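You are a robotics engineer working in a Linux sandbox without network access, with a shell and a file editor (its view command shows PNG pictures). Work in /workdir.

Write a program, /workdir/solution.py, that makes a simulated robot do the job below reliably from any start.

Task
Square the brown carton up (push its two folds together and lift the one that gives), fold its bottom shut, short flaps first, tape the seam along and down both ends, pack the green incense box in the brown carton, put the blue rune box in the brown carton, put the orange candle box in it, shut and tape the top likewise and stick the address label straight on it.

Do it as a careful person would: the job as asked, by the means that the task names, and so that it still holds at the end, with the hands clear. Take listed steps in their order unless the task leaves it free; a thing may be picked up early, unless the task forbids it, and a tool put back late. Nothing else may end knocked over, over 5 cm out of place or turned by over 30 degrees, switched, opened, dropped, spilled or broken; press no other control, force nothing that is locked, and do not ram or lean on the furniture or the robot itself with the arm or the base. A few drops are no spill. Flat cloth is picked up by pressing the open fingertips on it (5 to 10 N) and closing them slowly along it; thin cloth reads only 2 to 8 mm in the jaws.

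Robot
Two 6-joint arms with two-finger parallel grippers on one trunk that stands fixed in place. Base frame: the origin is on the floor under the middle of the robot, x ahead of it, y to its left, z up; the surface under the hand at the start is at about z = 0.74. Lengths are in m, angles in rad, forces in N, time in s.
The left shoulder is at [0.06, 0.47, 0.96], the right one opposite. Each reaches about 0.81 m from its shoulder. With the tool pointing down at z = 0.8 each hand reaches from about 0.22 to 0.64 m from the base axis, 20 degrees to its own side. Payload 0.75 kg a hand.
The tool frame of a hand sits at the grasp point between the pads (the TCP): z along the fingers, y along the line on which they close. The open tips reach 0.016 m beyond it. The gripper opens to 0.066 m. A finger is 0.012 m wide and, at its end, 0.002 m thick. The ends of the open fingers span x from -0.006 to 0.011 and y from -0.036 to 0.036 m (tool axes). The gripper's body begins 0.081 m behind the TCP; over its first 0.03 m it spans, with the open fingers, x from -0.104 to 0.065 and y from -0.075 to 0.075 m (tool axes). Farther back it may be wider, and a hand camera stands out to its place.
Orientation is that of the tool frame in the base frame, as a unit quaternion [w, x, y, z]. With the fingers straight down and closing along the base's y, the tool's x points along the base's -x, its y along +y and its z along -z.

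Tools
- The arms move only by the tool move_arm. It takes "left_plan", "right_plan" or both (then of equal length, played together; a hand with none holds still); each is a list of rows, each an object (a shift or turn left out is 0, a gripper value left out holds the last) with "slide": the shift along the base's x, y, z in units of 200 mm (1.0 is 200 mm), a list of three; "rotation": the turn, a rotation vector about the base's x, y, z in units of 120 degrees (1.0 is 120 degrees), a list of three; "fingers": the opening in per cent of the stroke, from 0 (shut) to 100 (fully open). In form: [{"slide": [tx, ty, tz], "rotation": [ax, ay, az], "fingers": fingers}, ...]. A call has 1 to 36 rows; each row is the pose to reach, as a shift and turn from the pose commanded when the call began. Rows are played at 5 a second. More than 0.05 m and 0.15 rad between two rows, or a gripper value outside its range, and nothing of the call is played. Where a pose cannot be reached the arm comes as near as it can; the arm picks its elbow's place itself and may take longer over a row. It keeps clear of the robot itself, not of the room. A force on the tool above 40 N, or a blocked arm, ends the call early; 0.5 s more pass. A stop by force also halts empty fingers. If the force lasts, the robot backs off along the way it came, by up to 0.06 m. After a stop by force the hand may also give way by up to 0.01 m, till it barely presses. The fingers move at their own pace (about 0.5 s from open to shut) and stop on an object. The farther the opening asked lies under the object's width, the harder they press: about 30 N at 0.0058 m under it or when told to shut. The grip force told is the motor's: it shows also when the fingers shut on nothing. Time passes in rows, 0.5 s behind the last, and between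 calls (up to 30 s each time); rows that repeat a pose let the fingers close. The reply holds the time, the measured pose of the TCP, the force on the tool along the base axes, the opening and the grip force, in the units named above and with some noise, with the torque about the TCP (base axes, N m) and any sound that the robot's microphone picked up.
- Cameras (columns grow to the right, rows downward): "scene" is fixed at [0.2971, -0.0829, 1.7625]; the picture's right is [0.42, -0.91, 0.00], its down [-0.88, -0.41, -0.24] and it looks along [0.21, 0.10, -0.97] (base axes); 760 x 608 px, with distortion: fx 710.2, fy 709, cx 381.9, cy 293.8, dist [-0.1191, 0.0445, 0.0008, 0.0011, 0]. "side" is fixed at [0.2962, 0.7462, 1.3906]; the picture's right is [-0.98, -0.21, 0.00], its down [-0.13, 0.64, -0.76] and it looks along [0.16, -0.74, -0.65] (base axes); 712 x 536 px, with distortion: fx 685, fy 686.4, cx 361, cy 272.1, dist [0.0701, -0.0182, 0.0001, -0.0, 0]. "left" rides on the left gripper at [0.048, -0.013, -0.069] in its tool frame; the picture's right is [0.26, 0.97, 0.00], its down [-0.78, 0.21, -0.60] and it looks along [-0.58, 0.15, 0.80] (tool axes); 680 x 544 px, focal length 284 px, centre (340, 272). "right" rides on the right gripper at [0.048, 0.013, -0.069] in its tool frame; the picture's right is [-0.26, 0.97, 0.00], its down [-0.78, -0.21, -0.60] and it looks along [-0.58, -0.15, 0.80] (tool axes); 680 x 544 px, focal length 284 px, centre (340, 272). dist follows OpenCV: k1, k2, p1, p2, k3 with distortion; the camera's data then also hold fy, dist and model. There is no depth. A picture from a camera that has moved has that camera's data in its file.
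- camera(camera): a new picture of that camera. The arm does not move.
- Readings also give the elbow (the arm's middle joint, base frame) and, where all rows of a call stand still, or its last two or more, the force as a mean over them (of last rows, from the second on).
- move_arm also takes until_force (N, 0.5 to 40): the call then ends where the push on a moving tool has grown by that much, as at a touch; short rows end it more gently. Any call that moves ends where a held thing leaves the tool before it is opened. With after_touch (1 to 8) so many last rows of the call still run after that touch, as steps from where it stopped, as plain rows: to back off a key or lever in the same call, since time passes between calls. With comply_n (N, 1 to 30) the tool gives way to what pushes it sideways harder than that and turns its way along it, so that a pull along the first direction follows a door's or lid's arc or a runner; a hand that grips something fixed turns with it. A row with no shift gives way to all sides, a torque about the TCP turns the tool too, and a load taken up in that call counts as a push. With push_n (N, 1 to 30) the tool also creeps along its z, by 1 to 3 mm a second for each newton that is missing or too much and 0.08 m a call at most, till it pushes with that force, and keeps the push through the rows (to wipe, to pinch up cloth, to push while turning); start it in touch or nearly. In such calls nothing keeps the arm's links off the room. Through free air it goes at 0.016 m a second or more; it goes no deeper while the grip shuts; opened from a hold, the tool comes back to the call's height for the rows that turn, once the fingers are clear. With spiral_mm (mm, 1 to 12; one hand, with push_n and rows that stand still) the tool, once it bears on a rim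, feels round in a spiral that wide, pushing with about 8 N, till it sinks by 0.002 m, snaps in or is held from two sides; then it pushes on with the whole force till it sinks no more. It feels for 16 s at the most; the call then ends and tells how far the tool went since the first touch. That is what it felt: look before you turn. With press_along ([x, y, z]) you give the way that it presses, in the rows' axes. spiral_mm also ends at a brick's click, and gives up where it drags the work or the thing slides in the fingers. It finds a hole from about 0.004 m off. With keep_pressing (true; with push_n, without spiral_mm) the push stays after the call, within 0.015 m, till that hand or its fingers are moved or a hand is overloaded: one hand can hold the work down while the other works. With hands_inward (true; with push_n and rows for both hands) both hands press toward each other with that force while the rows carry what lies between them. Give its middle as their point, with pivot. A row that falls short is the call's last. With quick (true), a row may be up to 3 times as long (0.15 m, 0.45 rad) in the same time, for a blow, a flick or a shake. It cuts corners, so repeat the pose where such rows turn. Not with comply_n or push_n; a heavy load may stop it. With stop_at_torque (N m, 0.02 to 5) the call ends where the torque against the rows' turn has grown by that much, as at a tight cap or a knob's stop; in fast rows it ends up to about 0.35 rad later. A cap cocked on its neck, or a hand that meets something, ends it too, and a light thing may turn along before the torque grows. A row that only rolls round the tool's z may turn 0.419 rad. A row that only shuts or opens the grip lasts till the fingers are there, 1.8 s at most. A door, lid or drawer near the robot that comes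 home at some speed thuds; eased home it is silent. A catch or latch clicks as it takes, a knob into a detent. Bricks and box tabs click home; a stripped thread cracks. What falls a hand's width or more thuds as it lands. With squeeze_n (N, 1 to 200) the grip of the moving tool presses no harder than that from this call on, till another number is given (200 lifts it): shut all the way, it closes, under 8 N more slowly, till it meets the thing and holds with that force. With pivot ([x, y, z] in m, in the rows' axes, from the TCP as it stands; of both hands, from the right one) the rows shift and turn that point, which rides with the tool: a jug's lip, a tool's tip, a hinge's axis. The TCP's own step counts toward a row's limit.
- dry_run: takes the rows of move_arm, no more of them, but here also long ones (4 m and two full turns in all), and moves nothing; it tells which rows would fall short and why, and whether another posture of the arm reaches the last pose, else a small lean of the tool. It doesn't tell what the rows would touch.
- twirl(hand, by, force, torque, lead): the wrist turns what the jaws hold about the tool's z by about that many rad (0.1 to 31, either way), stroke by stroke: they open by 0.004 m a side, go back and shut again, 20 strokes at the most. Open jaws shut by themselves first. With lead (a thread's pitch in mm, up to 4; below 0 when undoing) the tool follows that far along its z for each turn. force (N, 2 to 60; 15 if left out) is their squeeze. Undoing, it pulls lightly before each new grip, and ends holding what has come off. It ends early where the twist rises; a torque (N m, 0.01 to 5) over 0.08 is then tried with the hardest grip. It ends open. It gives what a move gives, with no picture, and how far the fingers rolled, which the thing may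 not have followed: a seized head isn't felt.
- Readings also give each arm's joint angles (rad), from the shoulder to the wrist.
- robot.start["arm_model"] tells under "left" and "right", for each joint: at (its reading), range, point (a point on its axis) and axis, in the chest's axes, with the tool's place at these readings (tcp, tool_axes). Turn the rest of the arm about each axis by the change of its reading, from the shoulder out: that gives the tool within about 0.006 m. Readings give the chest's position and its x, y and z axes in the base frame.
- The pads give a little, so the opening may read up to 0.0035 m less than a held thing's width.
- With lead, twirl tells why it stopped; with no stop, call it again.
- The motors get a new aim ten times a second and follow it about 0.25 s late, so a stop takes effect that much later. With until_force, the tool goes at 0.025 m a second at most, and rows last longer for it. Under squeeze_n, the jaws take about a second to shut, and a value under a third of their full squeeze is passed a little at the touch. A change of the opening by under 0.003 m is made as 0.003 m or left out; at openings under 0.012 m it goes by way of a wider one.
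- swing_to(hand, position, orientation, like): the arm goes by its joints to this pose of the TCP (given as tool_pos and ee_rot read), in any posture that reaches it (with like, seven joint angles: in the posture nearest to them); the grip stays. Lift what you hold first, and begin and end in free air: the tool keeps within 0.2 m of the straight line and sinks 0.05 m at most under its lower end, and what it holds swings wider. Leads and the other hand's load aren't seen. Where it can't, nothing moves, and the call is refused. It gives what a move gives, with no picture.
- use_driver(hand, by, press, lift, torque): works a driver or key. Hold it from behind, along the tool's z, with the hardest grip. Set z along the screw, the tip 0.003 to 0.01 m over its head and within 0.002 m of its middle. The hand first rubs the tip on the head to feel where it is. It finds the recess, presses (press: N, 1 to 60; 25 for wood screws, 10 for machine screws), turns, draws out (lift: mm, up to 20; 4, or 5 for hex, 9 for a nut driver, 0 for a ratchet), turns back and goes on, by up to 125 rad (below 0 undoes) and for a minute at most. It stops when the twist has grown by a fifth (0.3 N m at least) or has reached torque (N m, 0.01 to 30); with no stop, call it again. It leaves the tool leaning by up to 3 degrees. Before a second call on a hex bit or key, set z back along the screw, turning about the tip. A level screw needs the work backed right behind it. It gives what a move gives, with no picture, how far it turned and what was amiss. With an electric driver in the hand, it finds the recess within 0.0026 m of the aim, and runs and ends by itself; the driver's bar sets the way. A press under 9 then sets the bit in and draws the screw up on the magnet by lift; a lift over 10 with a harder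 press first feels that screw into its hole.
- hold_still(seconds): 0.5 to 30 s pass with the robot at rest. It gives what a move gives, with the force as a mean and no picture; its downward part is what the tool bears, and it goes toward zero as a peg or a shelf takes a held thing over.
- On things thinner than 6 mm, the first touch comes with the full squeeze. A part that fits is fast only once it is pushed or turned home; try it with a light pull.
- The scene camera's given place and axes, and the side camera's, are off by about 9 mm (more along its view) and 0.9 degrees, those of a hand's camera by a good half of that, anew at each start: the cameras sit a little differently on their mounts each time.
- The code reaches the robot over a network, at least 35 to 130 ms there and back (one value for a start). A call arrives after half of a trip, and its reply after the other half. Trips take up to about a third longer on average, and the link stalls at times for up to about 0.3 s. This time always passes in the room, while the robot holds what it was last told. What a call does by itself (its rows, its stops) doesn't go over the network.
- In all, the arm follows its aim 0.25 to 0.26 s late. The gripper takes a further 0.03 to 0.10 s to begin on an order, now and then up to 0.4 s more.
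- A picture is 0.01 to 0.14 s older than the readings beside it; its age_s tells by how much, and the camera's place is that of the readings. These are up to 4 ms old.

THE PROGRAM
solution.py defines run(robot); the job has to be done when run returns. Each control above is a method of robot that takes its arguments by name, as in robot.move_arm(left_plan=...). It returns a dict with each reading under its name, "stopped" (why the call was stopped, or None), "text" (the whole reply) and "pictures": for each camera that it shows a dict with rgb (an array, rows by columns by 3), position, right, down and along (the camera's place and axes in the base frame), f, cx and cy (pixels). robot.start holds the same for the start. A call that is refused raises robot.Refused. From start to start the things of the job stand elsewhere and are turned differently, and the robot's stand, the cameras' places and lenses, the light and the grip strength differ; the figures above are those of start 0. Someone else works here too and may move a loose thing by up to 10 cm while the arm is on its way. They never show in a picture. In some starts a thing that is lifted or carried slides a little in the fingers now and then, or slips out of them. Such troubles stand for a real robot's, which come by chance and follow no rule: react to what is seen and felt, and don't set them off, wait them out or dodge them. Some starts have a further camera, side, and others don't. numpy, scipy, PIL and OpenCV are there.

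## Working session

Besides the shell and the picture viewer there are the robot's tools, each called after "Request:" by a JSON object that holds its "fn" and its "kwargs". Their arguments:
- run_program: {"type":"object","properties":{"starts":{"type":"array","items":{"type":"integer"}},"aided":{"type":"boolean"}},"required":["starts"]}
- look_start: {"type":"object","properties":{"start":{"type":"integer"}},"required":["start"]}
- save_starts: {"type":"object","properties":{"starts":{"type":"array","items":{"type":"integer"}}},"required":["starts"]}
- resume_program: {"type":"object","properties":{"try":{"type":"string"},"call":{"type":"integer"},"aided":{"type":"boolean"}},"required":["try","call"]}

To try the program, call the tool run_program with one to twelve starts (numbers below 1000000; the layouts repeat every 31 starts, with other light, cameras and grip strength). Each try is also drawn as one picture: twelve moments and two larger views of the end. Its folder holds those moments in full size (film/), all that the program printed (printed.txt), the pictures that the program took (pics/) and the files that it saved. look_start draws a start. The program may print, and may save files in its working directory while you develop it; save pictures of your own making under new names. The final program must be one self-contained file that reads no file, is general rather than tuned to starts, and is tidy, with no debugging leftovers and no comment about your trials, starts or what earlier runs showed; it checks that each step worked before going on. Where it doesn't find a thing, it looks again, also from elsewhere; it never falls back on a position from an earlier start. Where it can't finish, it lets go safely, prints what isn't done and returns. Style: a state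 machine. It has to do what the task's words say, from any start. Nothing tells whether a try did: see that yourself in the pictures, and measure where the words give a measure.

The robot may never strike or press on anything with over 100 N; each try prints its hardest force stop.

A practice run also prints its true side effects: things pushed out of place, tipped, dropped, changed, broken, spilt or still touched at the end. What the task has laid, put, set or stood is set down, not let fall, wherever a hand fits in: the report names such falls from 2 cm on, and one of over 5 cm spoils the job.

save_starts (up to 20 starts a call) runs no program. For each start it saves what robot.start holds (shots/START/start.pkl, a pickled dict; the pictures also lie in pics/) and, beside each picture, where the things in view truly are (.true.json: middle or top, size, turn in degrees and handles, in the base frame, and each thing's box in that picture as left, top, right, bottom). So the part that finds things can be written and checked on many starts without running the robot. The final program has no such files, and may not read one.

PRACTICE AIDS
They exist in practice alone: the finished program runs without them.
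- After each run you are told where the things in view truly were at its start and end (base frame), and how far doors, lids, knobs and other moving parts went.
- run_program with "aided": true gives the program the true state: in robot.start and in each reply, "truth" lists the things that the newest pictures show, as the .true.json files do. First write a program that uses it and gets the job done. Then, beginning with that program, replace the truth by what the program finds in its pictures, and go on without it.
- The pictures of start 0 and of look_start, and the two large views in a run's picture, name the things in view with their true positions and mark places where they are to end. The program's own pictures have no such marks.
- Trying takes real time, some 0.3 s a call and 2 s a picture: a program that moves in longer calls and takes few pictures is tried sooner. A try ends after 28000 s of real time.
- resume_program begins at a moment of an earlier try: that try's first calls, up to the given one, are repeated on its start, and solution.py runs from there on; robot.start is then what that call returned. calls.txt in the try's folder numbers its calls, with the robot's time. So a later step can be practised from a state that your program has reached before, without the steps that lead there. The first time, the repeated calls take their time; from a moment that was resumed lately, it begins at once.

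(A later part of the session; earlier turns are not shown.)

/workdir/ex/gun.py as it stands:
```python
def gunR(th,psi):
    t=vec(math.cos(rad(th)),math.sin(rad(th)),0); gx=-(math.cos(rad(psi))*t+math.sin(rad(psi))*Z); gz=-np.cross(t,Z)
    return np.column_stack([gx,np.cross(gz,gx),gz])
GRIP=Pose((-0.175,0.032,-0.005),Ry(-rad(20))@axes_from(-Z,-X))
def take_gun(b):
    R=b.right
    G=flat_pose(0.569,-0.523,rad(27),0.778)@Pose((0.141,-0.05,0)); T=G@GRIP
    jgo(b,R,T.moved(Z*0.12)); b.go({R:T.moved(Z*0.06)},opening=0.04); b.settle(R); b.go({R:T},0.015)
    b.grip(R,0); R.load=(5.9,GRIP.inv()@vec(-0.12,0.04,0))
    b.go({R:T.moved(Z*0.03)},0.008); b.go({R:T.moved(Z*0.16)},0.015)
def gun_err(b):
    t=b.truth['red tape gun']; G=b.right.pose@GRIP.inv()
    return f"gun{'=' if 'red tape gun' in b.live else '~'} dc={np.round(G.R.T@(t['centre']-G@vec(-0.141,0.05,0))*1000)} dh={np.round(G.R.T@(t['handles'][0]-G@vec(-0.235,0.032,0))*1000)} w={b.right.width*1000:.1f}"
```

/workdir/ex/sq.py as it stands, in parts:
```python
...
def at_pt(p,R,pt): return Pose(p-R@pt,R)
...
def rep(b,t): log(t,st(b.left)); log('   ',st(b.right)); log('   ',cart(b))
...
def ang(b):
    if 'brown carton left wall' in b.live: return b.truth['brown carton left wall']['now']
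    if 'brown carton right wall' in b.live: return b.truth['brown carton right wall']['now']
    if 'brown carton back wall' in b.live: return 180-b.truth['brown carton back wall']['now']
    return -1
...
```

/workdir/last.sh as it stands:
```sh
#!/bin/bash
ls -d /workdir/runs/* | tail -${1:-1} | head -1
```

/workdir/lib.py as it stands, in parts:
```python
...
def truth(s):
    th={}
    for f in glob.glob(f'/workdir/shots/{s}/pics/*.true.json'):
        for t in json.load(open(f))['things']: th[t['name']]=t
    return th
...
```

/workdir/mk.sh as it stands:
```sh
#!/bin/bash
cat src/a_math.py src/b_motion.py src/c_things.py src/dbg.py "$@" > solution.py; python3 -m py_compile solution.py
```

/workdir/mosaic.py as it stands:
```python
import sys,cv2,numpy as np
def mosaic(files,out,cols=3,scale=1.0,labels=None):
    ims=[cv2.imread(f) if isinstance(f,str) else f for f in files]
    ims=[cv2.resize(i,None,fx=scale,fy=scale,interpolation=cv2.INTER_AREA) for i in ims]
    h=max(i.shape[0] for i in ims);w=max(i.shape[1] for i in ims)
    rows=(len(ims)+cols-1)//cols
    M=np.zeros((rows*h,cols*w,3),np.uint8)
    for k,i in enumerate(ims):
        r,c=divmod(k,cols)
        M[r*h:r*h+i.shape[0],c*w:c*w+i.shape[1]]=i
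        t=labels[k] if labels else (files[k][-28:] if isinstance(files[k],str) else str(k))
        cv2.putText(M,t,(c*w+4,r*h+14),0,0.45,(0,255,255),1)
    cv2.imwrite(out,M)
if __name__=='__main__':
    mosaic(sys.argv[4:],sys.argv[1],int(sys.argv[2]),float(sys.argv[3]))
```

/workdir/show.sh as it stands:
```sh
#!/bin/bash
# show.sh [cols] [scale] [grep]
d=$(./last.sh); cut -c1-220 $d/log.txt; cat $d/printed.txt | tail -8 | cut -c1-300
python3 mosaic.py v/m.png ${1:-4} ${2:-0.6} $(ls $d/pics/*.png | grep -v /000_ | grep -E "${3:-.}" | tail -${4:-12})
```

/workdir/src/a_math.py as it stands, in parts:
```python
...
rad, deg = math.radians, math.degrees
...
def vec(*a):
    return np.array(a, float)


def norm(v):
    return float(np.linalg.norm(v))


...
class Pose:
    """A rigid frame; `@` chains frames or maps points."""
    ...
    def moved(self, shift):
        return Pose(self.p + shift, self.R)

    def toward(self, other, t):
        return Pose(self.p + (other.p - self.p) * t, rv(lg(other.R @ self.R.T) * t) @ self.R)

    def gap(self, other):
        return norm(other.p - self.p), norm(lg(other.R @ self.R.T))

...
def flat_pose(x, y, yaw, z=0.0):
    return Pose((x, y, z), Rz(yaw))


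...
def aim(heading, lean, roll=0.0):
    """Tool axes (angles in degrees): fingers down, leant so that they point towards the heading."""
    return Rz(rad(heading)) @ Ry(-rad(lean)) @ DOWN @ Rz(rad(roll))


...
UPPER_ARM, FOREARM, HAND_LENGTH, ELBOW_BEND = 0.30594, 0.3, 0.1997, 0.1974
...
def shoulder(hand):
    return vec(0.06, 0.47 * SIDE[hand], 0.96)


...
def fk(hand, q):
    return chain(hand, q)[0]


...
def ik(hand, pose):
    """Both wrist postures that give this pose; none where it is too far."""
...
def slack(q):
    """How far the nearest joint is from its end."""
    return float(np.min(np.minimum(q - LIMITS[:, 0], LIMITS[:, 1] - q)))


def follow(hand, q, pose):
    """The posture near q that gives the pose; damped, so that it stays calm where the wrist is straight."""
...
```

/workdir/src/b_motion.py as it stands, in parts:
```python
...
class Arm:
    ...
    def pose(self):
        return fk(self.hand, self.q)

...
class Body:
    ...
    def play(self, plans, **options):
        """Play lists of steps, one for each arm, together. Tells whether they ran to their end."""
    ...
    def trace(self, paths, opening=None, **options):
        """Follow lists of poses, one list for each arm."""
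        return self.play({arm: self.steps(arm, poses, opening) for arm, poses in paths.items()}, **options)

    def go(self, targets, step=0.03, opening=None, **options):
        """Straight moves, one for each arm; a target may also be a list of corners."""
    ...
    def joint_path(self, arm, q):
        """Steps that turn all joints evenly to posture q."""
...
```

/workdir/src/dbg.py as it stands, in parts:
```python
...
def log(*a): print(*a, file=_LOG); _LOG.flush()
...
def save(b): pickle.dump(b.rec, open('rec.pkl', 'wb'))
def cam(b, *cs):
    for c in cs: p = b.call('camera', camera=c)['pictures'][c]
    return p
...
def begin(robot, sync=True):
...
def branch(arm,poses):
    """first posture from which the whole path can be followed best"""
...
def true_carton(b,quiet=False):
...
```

View /workdir/v/m.png

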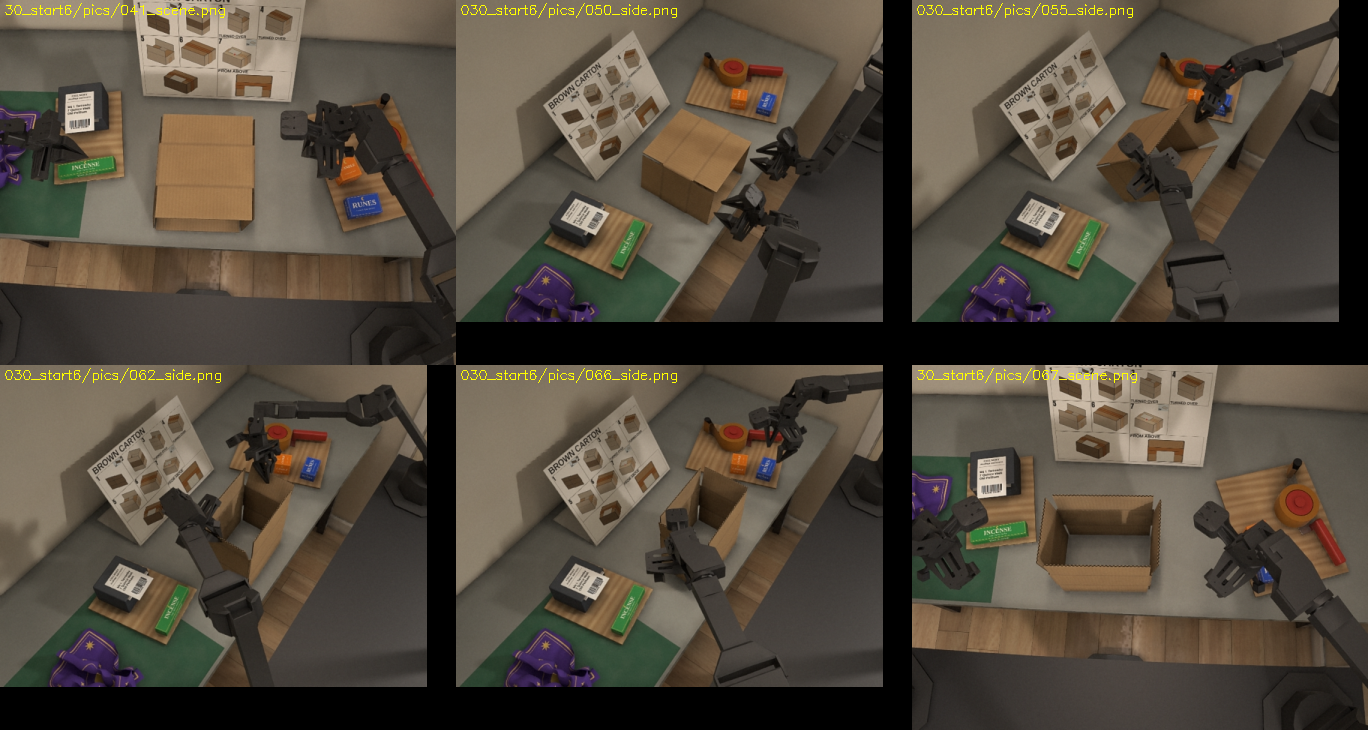

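```bash
cd /workdir && cat > ex/fl.py <<'EOF'
def upframe(c):
    """frame at the top of the walls, z up, x along the seam toward the left"""
    x=c.pose.R[:,0]; x=x if x@vec(-0.5,1,0)>0 else -x
    return flat_pose(c.pose.p[0],c.pose.p[1],math.atan2(x[1],x[0]),c.pose.p[2]+0.0505)
def fl(b):
    return ' '.join(f"{''.join(w[0] for w in n.split()[2:4])}={b.truth[n]['now']:.0f}" for n in sorted(b.live) if n.endswith('flap') and abs(b.truth[n]['now'])>1.5)+f' skew {ang(b):.1f}'
def short_flaps(b,U,ends,r=0.055):
    L,R=b.left,b.right; A=(L,R)
    def at(a,f,off=0.0):
        t=rad(f); s=a.side
        p=vec(s*(0.11-r*math.sin(t)+(0.0035+off)*math.cos(t)),0,-0.0033+r*math.cos(t)+(0.0035+off)*math.sin(t))
        return at_pt(U@p,U.R@aim(180 if s>0 else 0,np.interp(f,[0,60,110],[45,35,25])),vec(np.interp(f,[30,70],[-0.003,0.006]),0,0.016))
    for a in A:
        q=branch(a,[at(a,-25).moved(Z*0.05),at(a,0),at(a,90),at(a,120)]); st_=b.joint_path(a,q); st_[0].opening=0; b.play({a:st_})
    b.go({a:at(a,-25) for a in A}); cam(b,'side','scene'); f0=-25
    for e in ends:
        b.trace({a:[at(a,f) for f in np.linspace(f0,e,int((e-f0)/7)+2)[1:]] for a in A}); log('at',e,fl(b)); rep(b,''); cam(b,'side')
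        f0=e-50
        b.trace({a:[at(a,f) for f in np.linspace(e,f0,8)[1:]] for a in A}); log('  rest',fl(b))
    b.go({a:at(a,0).moved(Z*0.05+U.R@X*a.side*0.05) for a in A}); cam(b,'side','scene'); true_carton(b)
EOF
cat > ex/e16.py <<'EOF'
def run(robot):
    b=begin(robot); L,R=b.left,b.right
    cam(b,'side','scene'); U=upframe(true_carton(b))
    short_flaps(b,U,(60,90,105,118,130))
    save(b)
EOF
./mk.sh ex/sq.py ex/fl.py ex/e16.py; tail -3 runs/030_start6/calls.txt
```

```text
51 78.7 s move_arm
52 78.8 s camera
53 78.8 s camera
```

Request:
{"fn": "resume_program", "kwargs": {"try": "030_start6", "call": 53, "aided": true}}

```text
start 6: the program ran to its end; ended at 112 s after 27 calls; force stops 0; side effects: none; picture: runs/031_start6/film.png
truly, at the start (base frame, m): brown carton middle [0.465, 0.035, 0.742], turned -90.0 degrees; green incense box middle [0.488, 0.293, 0.762], turned -78.0 degrees; brown carton inside top [0.42, 0.035, 0.818], turned -90.0 degrees; blue rune box middle [0.417, -0.432, 0.765], turned -78.0 degrees; orange candle box middle [0.508, -0.388, 0.774], turned -67.0 degrees; address label middle [0.622, 0.315, 0.824], turned -81.0 degrees; brown carton back bottom flap middle [0.376, -0.115, 0.751], turned to 0.0 degrees (shut 90.0, open 0.0); brown carton left bottom flap middle [0.38, 0.07, 0.748], turned to 0.0 degrees (shut 90.0, open 0.0); brown carton front bottom flap middle [0.376, 0.035, 0.742], turned to 0.0 degrees (shut 90.0, open 0.0); brown carton back wall middle [0.465, -0.115, 0.751], turned to 178.0 degrees (shut 90.0, open 0.0); brown carton left wall middle [0.465, 0.07, 0.748], turned to 2.0 degrees (shut 90.0, open 0.0); brown carton left top flap middle [0.55, 0.07, 0.748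], turned to 0.0 degrees (shut 90.0, open 0.0); brown carton back top flap middle [0.554, -0.115, 0.751], turned to 0.0 degrees (shut 90.0, open 0.0); brown carton front top flap middle [0.554, 0.035, 0.742], turned to 0.0 degrees (shut 90.0, open 0.0); order board middle [0.587, 0.309, 0.744], turned -81.0 degrees
truly, at the end (base frame, m): brown carton middle [0.345, 0.001, 0.866], turned -87.0 degrees; green incense box middle [0.488, 0.293, 0.762], turned -78.0 degrees; brown carton inside top [0.422, 0.006, 0.911], turned -87.0 degrees; blue rune box middle [0.417, -0.432, 0.765], turned -78.0 degrees; orange candle box middle [0.508, -0.388, 0.774], turned -67.0 degrees; address label middle [0.622, 0.315, 0.824], turned -81.0 degrees; brown carton left bottom flap middle [0.416, 0.083, 0.936], turned to 52.8 degrees (shut 90.0, open 0.0); brown carton right bottom flap middle [0.428, -0.079, 0.936], turned to 52.9 degrees (shut 90.0, open 0.0); brown carton left wall middle [0.416, 0.113, 0.866], turned to 87.0 degrees (shut 90.0, open 0.0); brown carton right wall middle [0.429, -0.11, 0.866], turned to 87.0 degrees (shut 90.0, open 0.0); brown carton back bottom flap middle [0.499, 0.002, 0.955], turned to -0.4 degrees (shut 90.0, open 0.0); brown carton front bottom flap middle [0.344, 0.001, 0.955], turned to -1.3 degrees (shut 90.0, open 0.0); brown carton back wall middle [0.499, 0.002, 0.866], turned to 93.0 degrees (shut 90.0, open 0.0); brown carton left top flap middle [0.416, 0.113, 0.782], turned to 0.0 degrees (shut 90.0, open 0.0); brown carton right top flap middle [0.429, -0.11, 0.782], turned to -0.0 degrees (shut 90.0, open 0.0); brown carton back top flap middle [0.499, 0.002, 0.778], turned to 0.8 degrees (shut 90.0, open 0.0)
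truly, parts that move: brown carton back bottom flap turns from 90 (shut) to 0 (open) degrees: 0 at the start, -0.8 to 2.1 on the way, -0.4 at the end; brown carton left bottom flap turns from 90 (shut) to 0 (open) degrees: 0 at the start, -20.3 to 94.2 on the way, 52.8 at the end; brown carton front bottom flap turns from 90 (shut) to 0 (open) degrees: 0 at the start, -1.3 to 0.3 on the way, -1.3 at the end; brown carton back wall turns from 90 (shut) to 0 (open) degrees: 178 at the start, 91 to 178 on the way, 93 at the end; brown carton left wall turns from 90 (shut) to 0 (open) degrees: 2 at the start, 2 to 89 on the way, 87 at the end; brown carton left top flap turns from 90 (shut) to 0 (open) degrees: 0 at the start, 0 to 0 on the way, 0 at the end; brown carton back top flap turns from 90 (shut) to 0 (open) degrees: 0 at the start, 0 to 7.5 on the way, 0.8 at the end; brown carton front top flap turns from 90 (shut) to 0 (open) degrees: 0 at the start, 0 to 0.1 on the way, 0.1 at the end
```

```bash
cd /workdir && ./show.sh 3 0.6 . 6
```

```text
#4 TC [429.   0. 866.] head 91.9 z [-0.  0. -1.] skew 87.4 rms 0.6 lb=-8 rb=-8
left branch slack 0.69 err 0.0000 [ 26.  10.  96.  47.  59. -81.] [ 42.  31.  79.  22.  55. -57.]
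right branch slack 0.66 err 0.0000 [ 25.  14.  91.  47.  63. -84.] [ 41.  32.  76.  23.  57. -61.]
at 60 lb=52 rb=52 skew 87.3
 l tip=[435  74 944] err=[ 8.7 11.  -0.6] rot=[ 0.4 -0.   1.4] F=[-8. 12. -0.] w=0.0
    r tip=[443 -76 944] err=[ 11.8 -13.5  -0.4] rot=[-0.6 -0.4 -1.3] F=[ -7. -10.  -0.] w=0.0
    #10 C=[0.352, 0.001, 0.866] yaw -88.0 tilt 90 lbf=52 lw=87 rbf=51 rw=87 
  rest lb=24 rb=23 skew 87.0
at 90 bt=4 lb=83 rb=83 skew 87.4
 l tip=[435  57 923] err=[7.8 5.1 4.6] rot=[-0.2 -0.3  0.6] F=[-7.  9.  2.] w=0.0
    r tip=[439 -59 924] err=[ 8.9 -7.4  4.8] rot=[-0.1 -0.5 -1.1] F=[-6. -9.  2.] w=0.0
    #13 C=[0.351, 0.001, 0.866] yaw -88.0 tilt 90 btf=3 lbf=83 lw=87 rbf=83 rw=87 
  rest lb=41 rb=41 skew 86.9
at 105 bt=4 lb=92 rb=91 skew 87.5
 l tip=[435  56 915] err=[ 8.2  2.7 10.6] rot=[-1.  -0.8  1.2] F=[-5.  8.  6.] w=0.0
    r tip=[440 -56 917] err=[ 9.3 -3.9 12.4] rot=[ 1.  -0.9 -1.3] F=[-6. -8.  6.] w=0.0
    #16 C=[0.351, 0.0, 0.866] yaw -87.0 tilt 90 btf=4 lbf=92 lw=87 rbf=91 rw=87 
  rest lb=54 rb=54 skew 87.0
at 118 bt=8 lb=93 rb=94 skew 87.4
 l tip=[438  56 914] err=[11.2 -1.4 21.3] rot=[-2.1 -2.3  0.7] F=[ 3. -1. 16.] w=0.0
    r tip=[443 -55 914] err=[12.7  1.5 22. ] rot=[ 2.  -2.4 -0.9] F=[ 5.  1. 16.] w=0.0
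    #19 C=[0.355, 0.001, 0.866] yaw -87.0 tilt 90 btf=7 lbf=93 lw=87 rbf=93 rw=87 
  rest lb=67 rb=65 skew 87.3
at 130 bb=2 bt=7 lb=94 rb=95 skew 87.4
 l tip=[438  56 913] err=[11.6 -6.7 30.5] rot=[-2.6 -3.8 -0.3] F=[ 6. -6. 18.] w=0.0
    r tip=[442 -55 913] err=[11.5  7.5 30.9] rot=[ 2.9 -3.6  0.2] F=[ 5.  6. 20.] w=0.0
    #22 C=[0.355, 0.001, 0.866] yaw -87.0 tilt 90 bbf=2 btf=7 lbf=94 lw=87 rbf=94 rw=87 
  rest bt=2 lb=77 rb=77 skew 87.4
#27 TC [422.   2. 866.] head 93.3 z [ 0. -0. -1.] skew 87.0 rms 1.3 lb=53 rb=53
```

View /workdir/v/m.png

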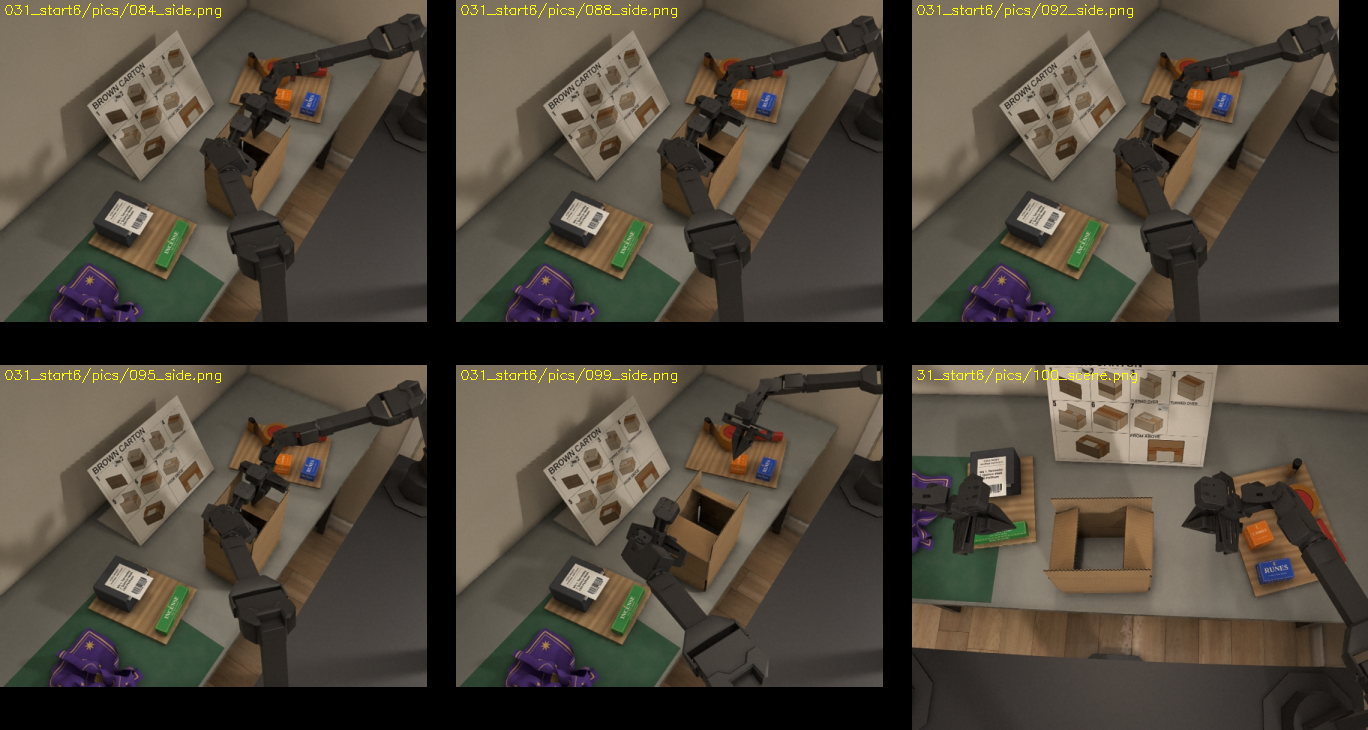

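```bash
cd /workdir && cat > an8.py <<'EOF'
exec(open('src/a_math.py').read()); exec(open('ex/gun.py').read())
def path(xc,yc,t,top,psi=(92,60,25,45)):
    d=vec(math.cos(rad(t)),math.sin(rad(t)),0); c=vec(xc,yc,top); h=0.1135+0.0125
    pts=[(-h,-0.055,psi[0]),(-h,0,psi[0]),(-0.11,0.0125,psi[0]-10),(0,0.0125,psi[1]),(0.11,0.0125,psi[2]),(h,0,psi[2]),(h,-0.055,psi[2]-5),(h+0.01,-0.055,psi[3])]
    return [Pose(c+d*s+Z*z,gunR(t,p))@GRIP for s,z,p in pts]
for top in(0.92,0.846):
  print('top',top)
  for xc in(0.38,0.42,0.46):
    for yc in(0,-0.05,-0.1):
        row=[]
        for t in range(90,181,10):
            P=path(xc,yc,t,top); best=-1
            reach=max(norm(p.p-p.R[:,2]*HAND_LENGTH-shoulder('right')) for p in P)
            for q0 in ik('right',P[0]):
                q=q0; s=slack(q); e=0; sing=9
                for a,c in zip(P,P[1:]):
                    for p in [a.toward(c,u) for u in(.25,.5,.75,1)]:
                        q=follow('right',q,p); s=min(s,slack(q)); e=max(e,fk('right',q).gap(p)[0]); sing=min(sing,abs(q[4]))
                if e<0.002 and s>best: best=s; sg=sing
            row.append(f'{reach:.2f}/{deg(sg):2.0f}' if best>0.05 else f'{reach:.2f}/--')
        print(xc,f'{yc:5.2f}',' '.join(row))
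EOF
python3 an8.py
```

```text
top 0.92
0.38  0.00 0.83/-- 0.78/-- 0.73/-- 0.68/-- 0.62/-- 0.55/-- 0.49/ 2 0.52/ 3 0.56/-- 0.60/--
0.38 -0.05 0.78/-- 0.73/-- 0.68/-- 0.63/-- 0.57/-- 0.51/ 2 0.46/ 4 0.50/ 1 0.54/-- 0.58/--
0.38 -0.10 0.73/-- 0.68/-- 0.63/-- 0.58/ 1 0.52/ 4 0.46/ 4 0.44/ 1 0.48/-- 0.52/-- 0.56/--
0.42  0.00 0.83/-- 0.79/-- 0.73/-- 0.68/-- 0.62/-- 0.55/-- 0.51/-- 0.55/ 2 0.59/-- 0.63/--
0.42 -0.05 0.78/-- 0.74/-- 0.68/-- 0.63/-- 0.57/-- 0.50/-- 0.49/ 1 0.53/-- 0.57/-- 0.61/--
0.42 -0.10 0.74/-- 0.69/-- 0.63/-- 0.58/ 2 0.52/-- 0.45/ 1 0.48/ 5 0.52/-- 0.56/-- 0.59/--
0.46  0.00 0.84/-- 0.79/-- 0.74/-- 0.68/-- 0.62/-- 0.55/-- 0.55/-- 0.59/ 5 0.63/-- 0.67/--
0.46 -0.05 0.79/-- 0.74/-- 0.69/-- 0.63/-- 0.57/-- 0.50/-- 0.53/ 4 0.57/-- 0.61/-- 0.65/--
0.46 -0.10 0.75/-- 0.70/-- 0.64/-- 0.58/-- 0.52/ 2 0.47/ 4 0.51/ 1 0.55/-- 0.59/-- 0.63/--
top 0.846
0.38  0.00 0.83/-- 0.78/-- 0.73/-- 0.68/-- 0.62/-- 0.56/-- 0.49/-- 0.50/-- 0.54/-- 0.58/--
0.38 -0.05 0.78/-- 0.73/-- 0.68/-- 0.63/-- 0.57/-- 0.51/-- 0.44/-- 0.47/-- 0.52/-- 0.56/--
0.38 -0.10 0.73/-- 0.68/-- 0.63/-- 0.58/-- 0.52/-- 0.46/-- 0.41/-- 0.46/-- 0.50/-- 0.54/--
0.42  0.00 0.83/-- 0.79/-- 0.74/-- 0.68/-- 0.62/-- 0.55/-- 0.49/-- 0.53/-- 0.57/-- 0.61/--
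0.42 -0.05 0.79/-- 0.74/-- 0.69/-- 0.63/-- 0.57/-- 0.50/-- 0.47/-- 0.51/-- 0.55/-- 0.59/--
0.42 -0.10 0.74/-- 0.69/-- 0.64/-- 0.58/-- 0.52/-- 0.45/-- 0.45/-- 0.49/-- 0.53/-- 0.57/--
0.46  0.00 0.84/-- 0.80/-- 0.74/-- 0.68/-- 0.62/-- 0.55/-- 0.52/-- 0.56/-- 0.61/-- 0.65/--
0.46 -0.05 0.80/-- 0.75/-- 0.69/-- 0.63/-- 0.57/-- 0.50/-- 0.50/-- 0.55/-- 0.59/-- 0.63/--
0.46 -0.10 0.75/-- 0.70/-- 0.64/-- 0.58/-- 0.52/-- 0.45/-- 0.49/-- 0.53/-- 0.57/-- 0.61/--
```

```bash
cd /workdir && ls && wc -l src/*.py ex/*.py && cat src/a_math.py
```

```text
__pycache__
an1.py
an2.py
an3.py
an4.py
an5.py
an6.py
an7.py
an8.py
ex
last.sh
lib.py
mk.sh
mosaic.py
pics
runs
shots
show.sh
solution.py
src
start0
v
  205 src/a_math.py
  194 src/b_motion.py
   32 src/base0.py
   79 src/bot0.py
   49 src/c_things.py
   24 src/cam0.py
   78 src/dbg.py
   50 src/kin.py
    8 ex/e10.py
   19 ex/e11.py
   28 ex/e12.py
    9 ex/e13.py
   32 ex/e14.py
    7 ex/e15.py
    5 ex/e16.py
   21 ex/e2.py
   23 ex/e3.py
   20 ex/e4.py
   12 ex/e5.py
   20 ex/e6.py
   14 ex/e7.py
   18 ex/e8.py
   15 ex/e9.py
   20 ex/fl.py
   13 ex/gun.py
  104 ex/sq.py
 1099 total
import math

import cv2
import numpy as np
from scipy import ndimage
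from scipy.optimize import least_squares
from scipy.spatial.transform import Rotation

X, Y, Z = np.eye(3)
rad, deg = math.radians, math.degrees


# ------------------------------------------------------------------ geometry

def vec(*a):
    return np.array(a, float)


def norm(v):
    return float(np.linalg.norm(v))


def unit(v):
    return np.asarray(v, float) / norm(v)


def wrap(a):
    return (a + math.pi) % (2 * math.pi) - math.pi


def rv(v):
    """Rotation matrix of a rotation vector."""
    return cv2.Rodrigues(np.asarray(v, float))[0]


def lg(R):
    """Rotation vector of a rotation matrix."""
    w = vec(R[2, 1] - R[1, 2], R[0, 2] - R[2, 0], R[1, 0] - R[0, 1]) / 2
    s, c = norm(w), (R[0, 0] + R[1, 1] + R[2, 2] - 1) / 2
    if c < -0.9:
        return Rotation.from_matrix(R).as_rotvec()
    return w if s < 1e-9 else w * (math.atan2(s, c) / s)


def Rx(a):
    c, s = math.cos(a), math.sin(a)
    return np.array([[1, 0, 0], [0, c, -s], [0, s, c]])


def Ry(a):
    c, s = math.cos(a), math.sin(a)
    return np.array([[c, 0, s], [0, 1, 0], [-s, 0, c]])


def Rz(a):
    c, s = math.cos(a), math.sin(a)
    return np.array([[c, -s, 0], [s, c, 0], [0, 0, 1]])


def from_quat(q):
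    return Rotation.from_quat([q[1], q[2], q[3], q[0]]).as_matrix()


def to_quat(R):
    return [float(v) for v in np.roll(Rotation.from_matrix(R).as_quat(), 1)]


def axes_from(z, x_hint):
    """Right-handed axes with this z and with x as near to the hint as can be."""
    z = unit(z)
    x = unit(x_hint - z * (np.asarray(x_hint) @ z))
    return np.column_stack([x, np.cross(z, x), z])


class Pose:
    """A rigid frame; `@` chains frames or maps points."""

    def __init__(self, p=(0, 0, 0), R=None):
        self.p = np.array(p, float)
        self.R = np.eye(3) if R is None else R

    def __matmul__(self, other):
        if isinstance(other, Pose):
            return Pose(self.p + self.R @ other.p, self.R @ other.R)
        return np.asarray(other, float) @ self.R.T + self.p

    def inv(self):
        return Pose(-self.R.T @ self.p, self.R.T)

    def moved(self, shift):
        return Pose(self.p + shift, self.R)

    def toward(self, other, t):
        return Pose(self.p + (other.p - self.p) * t, rv(lg(other.R @ self.R.T) * t) @ self.R)

    def gap(self, other):
        return norm(other.p - self.p), norm(lg(other.R @ self.R.T))

    @property
    def yaw(self):
        return math.atan2(self.R[1, 0], self.R[0, 0])


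def flat_pose(x, y, yaw, z=0.0):
    return Pose((x, y, z), Rz(yaw))


DOWN = axes_from(-Z, -X)


def aim(heading, lean, roll=0.0):
    """Tool axes (angles in degrees): fingers down, leant so that they point towards the heading."""
    return Rz(rad(heading)) @ Ry(-rad(lean)) @ DOWN @ Rz(rad(roll))


# ------------------------------------------------------------------ arm model

HANDS = ("left", "right")
SIDE = {"left": 1.0, "right": -1.0}
UPPER_ARM, FOREARM, HAND_LENGTH, ELBOW_BEND = 0.30594, 0.3, 0.1997, 0.1974
LIMITS = np.array([[-3.054, 3.054], [-1.815, 1.2217], [0.035, 3.107],
                   [-3.054, 3.054], [-1.8326, 2.199], [-3.054, 3.054]])
STIFFNESS = vec(78, 340, 320, 48, 110, 25)
TIP = vec(0.0025, 0, 0.016)


def shoulder(hand):
    return vec(0.06, 0.47 * SIDE[hand], 0.96)


def chain(hand, q):
    """Tool pose, joint axes and a point on each axis."""
    m, s = -SIDE[hand], shoulder(hand)
    R = Rz(m * q[0]) @ Ry(q[1] + ELBOW_BEND)
    elbow, pitch = s + R[:, 2] * UPPER_ARM, R[:, 1]
    R = R @ Ry(q[2] - ELBOW_BEND)
    wrist, fore = elbow + R[:, 2] * FOREARM, R[:, 2]
    R = R @ Rz(m * q[3])
    nod = R[:, 1]
    R = R @ Ry(q[4]) @ Rz(m * q[5])
    return (Pose(wrist + R[:, 2] * HAND_LENGTH, R), np.array([m * Z, pitch, pitch, m * fore, nod, m * R[:, 2]]),
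            np.array([s, s, elbow, wrist, wrist, wrist]))


def fk(hand, q):
    return chain(hand, q)[0]


def jacobian(hand, q):
    tool, axes, points = chain(hand, q)
    return tool, np.vstack([np.cross(axes, tool.p - points).T, axes.T])


def ik(hand, pose):
    """Both wrist postures that give this pose; none where it is too far."""
    m = -SIDE[hand]
    w = pose.p - pose.R[:, 2] * HAND_LENGTH - shoulder(hand)
    c = (w @ w - UPPER_ARM ** 2 - FOREARM ** 2) / (2 * UPPER_ARM * FOREARM)
    if abs(c) > 1:
        return []
    waist, elbow = math.atan2(w[1], w[0]), math.acos(c)
    lift = math.atan2(math.hypot(w[0], w[1]), w[2]) - math.atan2(FOREARM * math.sin(elbow), UPPER_ARM + FOREARM * c)
    M = (Rz(waist) @ Ry(lift + elbow)).T @ pose.R
    nod = math.acos(max(-1.0, min(1.0, M[2, 2])))
    return [vec(m * waist, lift - ELBOW_BEND, elbow + ELBOW_BEND, m * math.atan2(s * M[1, 2], s * M[0, 2]), s * nod,
                m * math.atan2(s * M[2, 1], -s * M[2, 0])) for s in (1, -1)]


def slack(q):
    """How far the nearest joint is from its end."""
    return float(np.min(np.minimum(q - LIMITS[:, 0], LIMITS[:, 1] - q)))


def follow(hand, q, pose):
    """The posture near q that gives the pose; damped, so that it stays calm where the wrist is straight."""
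    weight = vec(1, 1, 1, 0.2, 0.2, 0.2)
    for _ in range(8):
        tool, J = jacobian(hand, q)
        error = np.r_[pose.p - tool.p, lg(pose.R @ tool.R.T)] * weight
        if norm(error) < 5e-5:
            break
        J = J * weight[:, None]
        q = np.clip(q + np.linalg.solve(J.T @ J + 0.02 ** 2 * np.eye(6), J.T @ error),
                    LIMITS[:, 0] + 0.03, LIMITS[:, 1] - 0.03)
    return q


def gravity_torque(hand, q):
    tool, axes, points = chain(hand, q)
    s, elbow, wrist = points[0], points[2], points[3]
    links = [(0.8, s + (elbow - s) * 0.7), (0.32, elbow + (wrist - elbow) * 0.35), (0.41, elbow + (wrist - elbow) * 0.8),
             (0.1, wrist + tool.R[:, 2] * 0.04), (0.55, wrist + tool.R[:, 2] * 0.1 - tool.R[:, 0] * 0.01)]
    torque, mass, moment = np.zeros(6), 0.0, np.zeros(3)
    for j in range(5, 0, -1):
        mass, moment = mass + links[j - 1][0], moment + links[j - 1][0] * links[j - 1][1]
        arm = moment - mass * points[j]
        torque[j] = 9.81 * (arm[0] * axes[j][1] - arm[1] * axes[j][0])
    return torque


def sag_and_friction(hand, q):
    """How far a joint's command has to lead its reading: against gravity, and against friction."""
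    g = gravity_torque(hand, q)
    sag = vec(0, -1.85, 0.9, 0, -1.0, 0) - vec(0, 2.85, 2.9, 16, 7, 0) * g
    return sag * 1e-3, vec(4.9, 4.0 + 1.2 * abs(g[1]), 8.5, 4.3, 3.2, 7.5) * 1e-3
```

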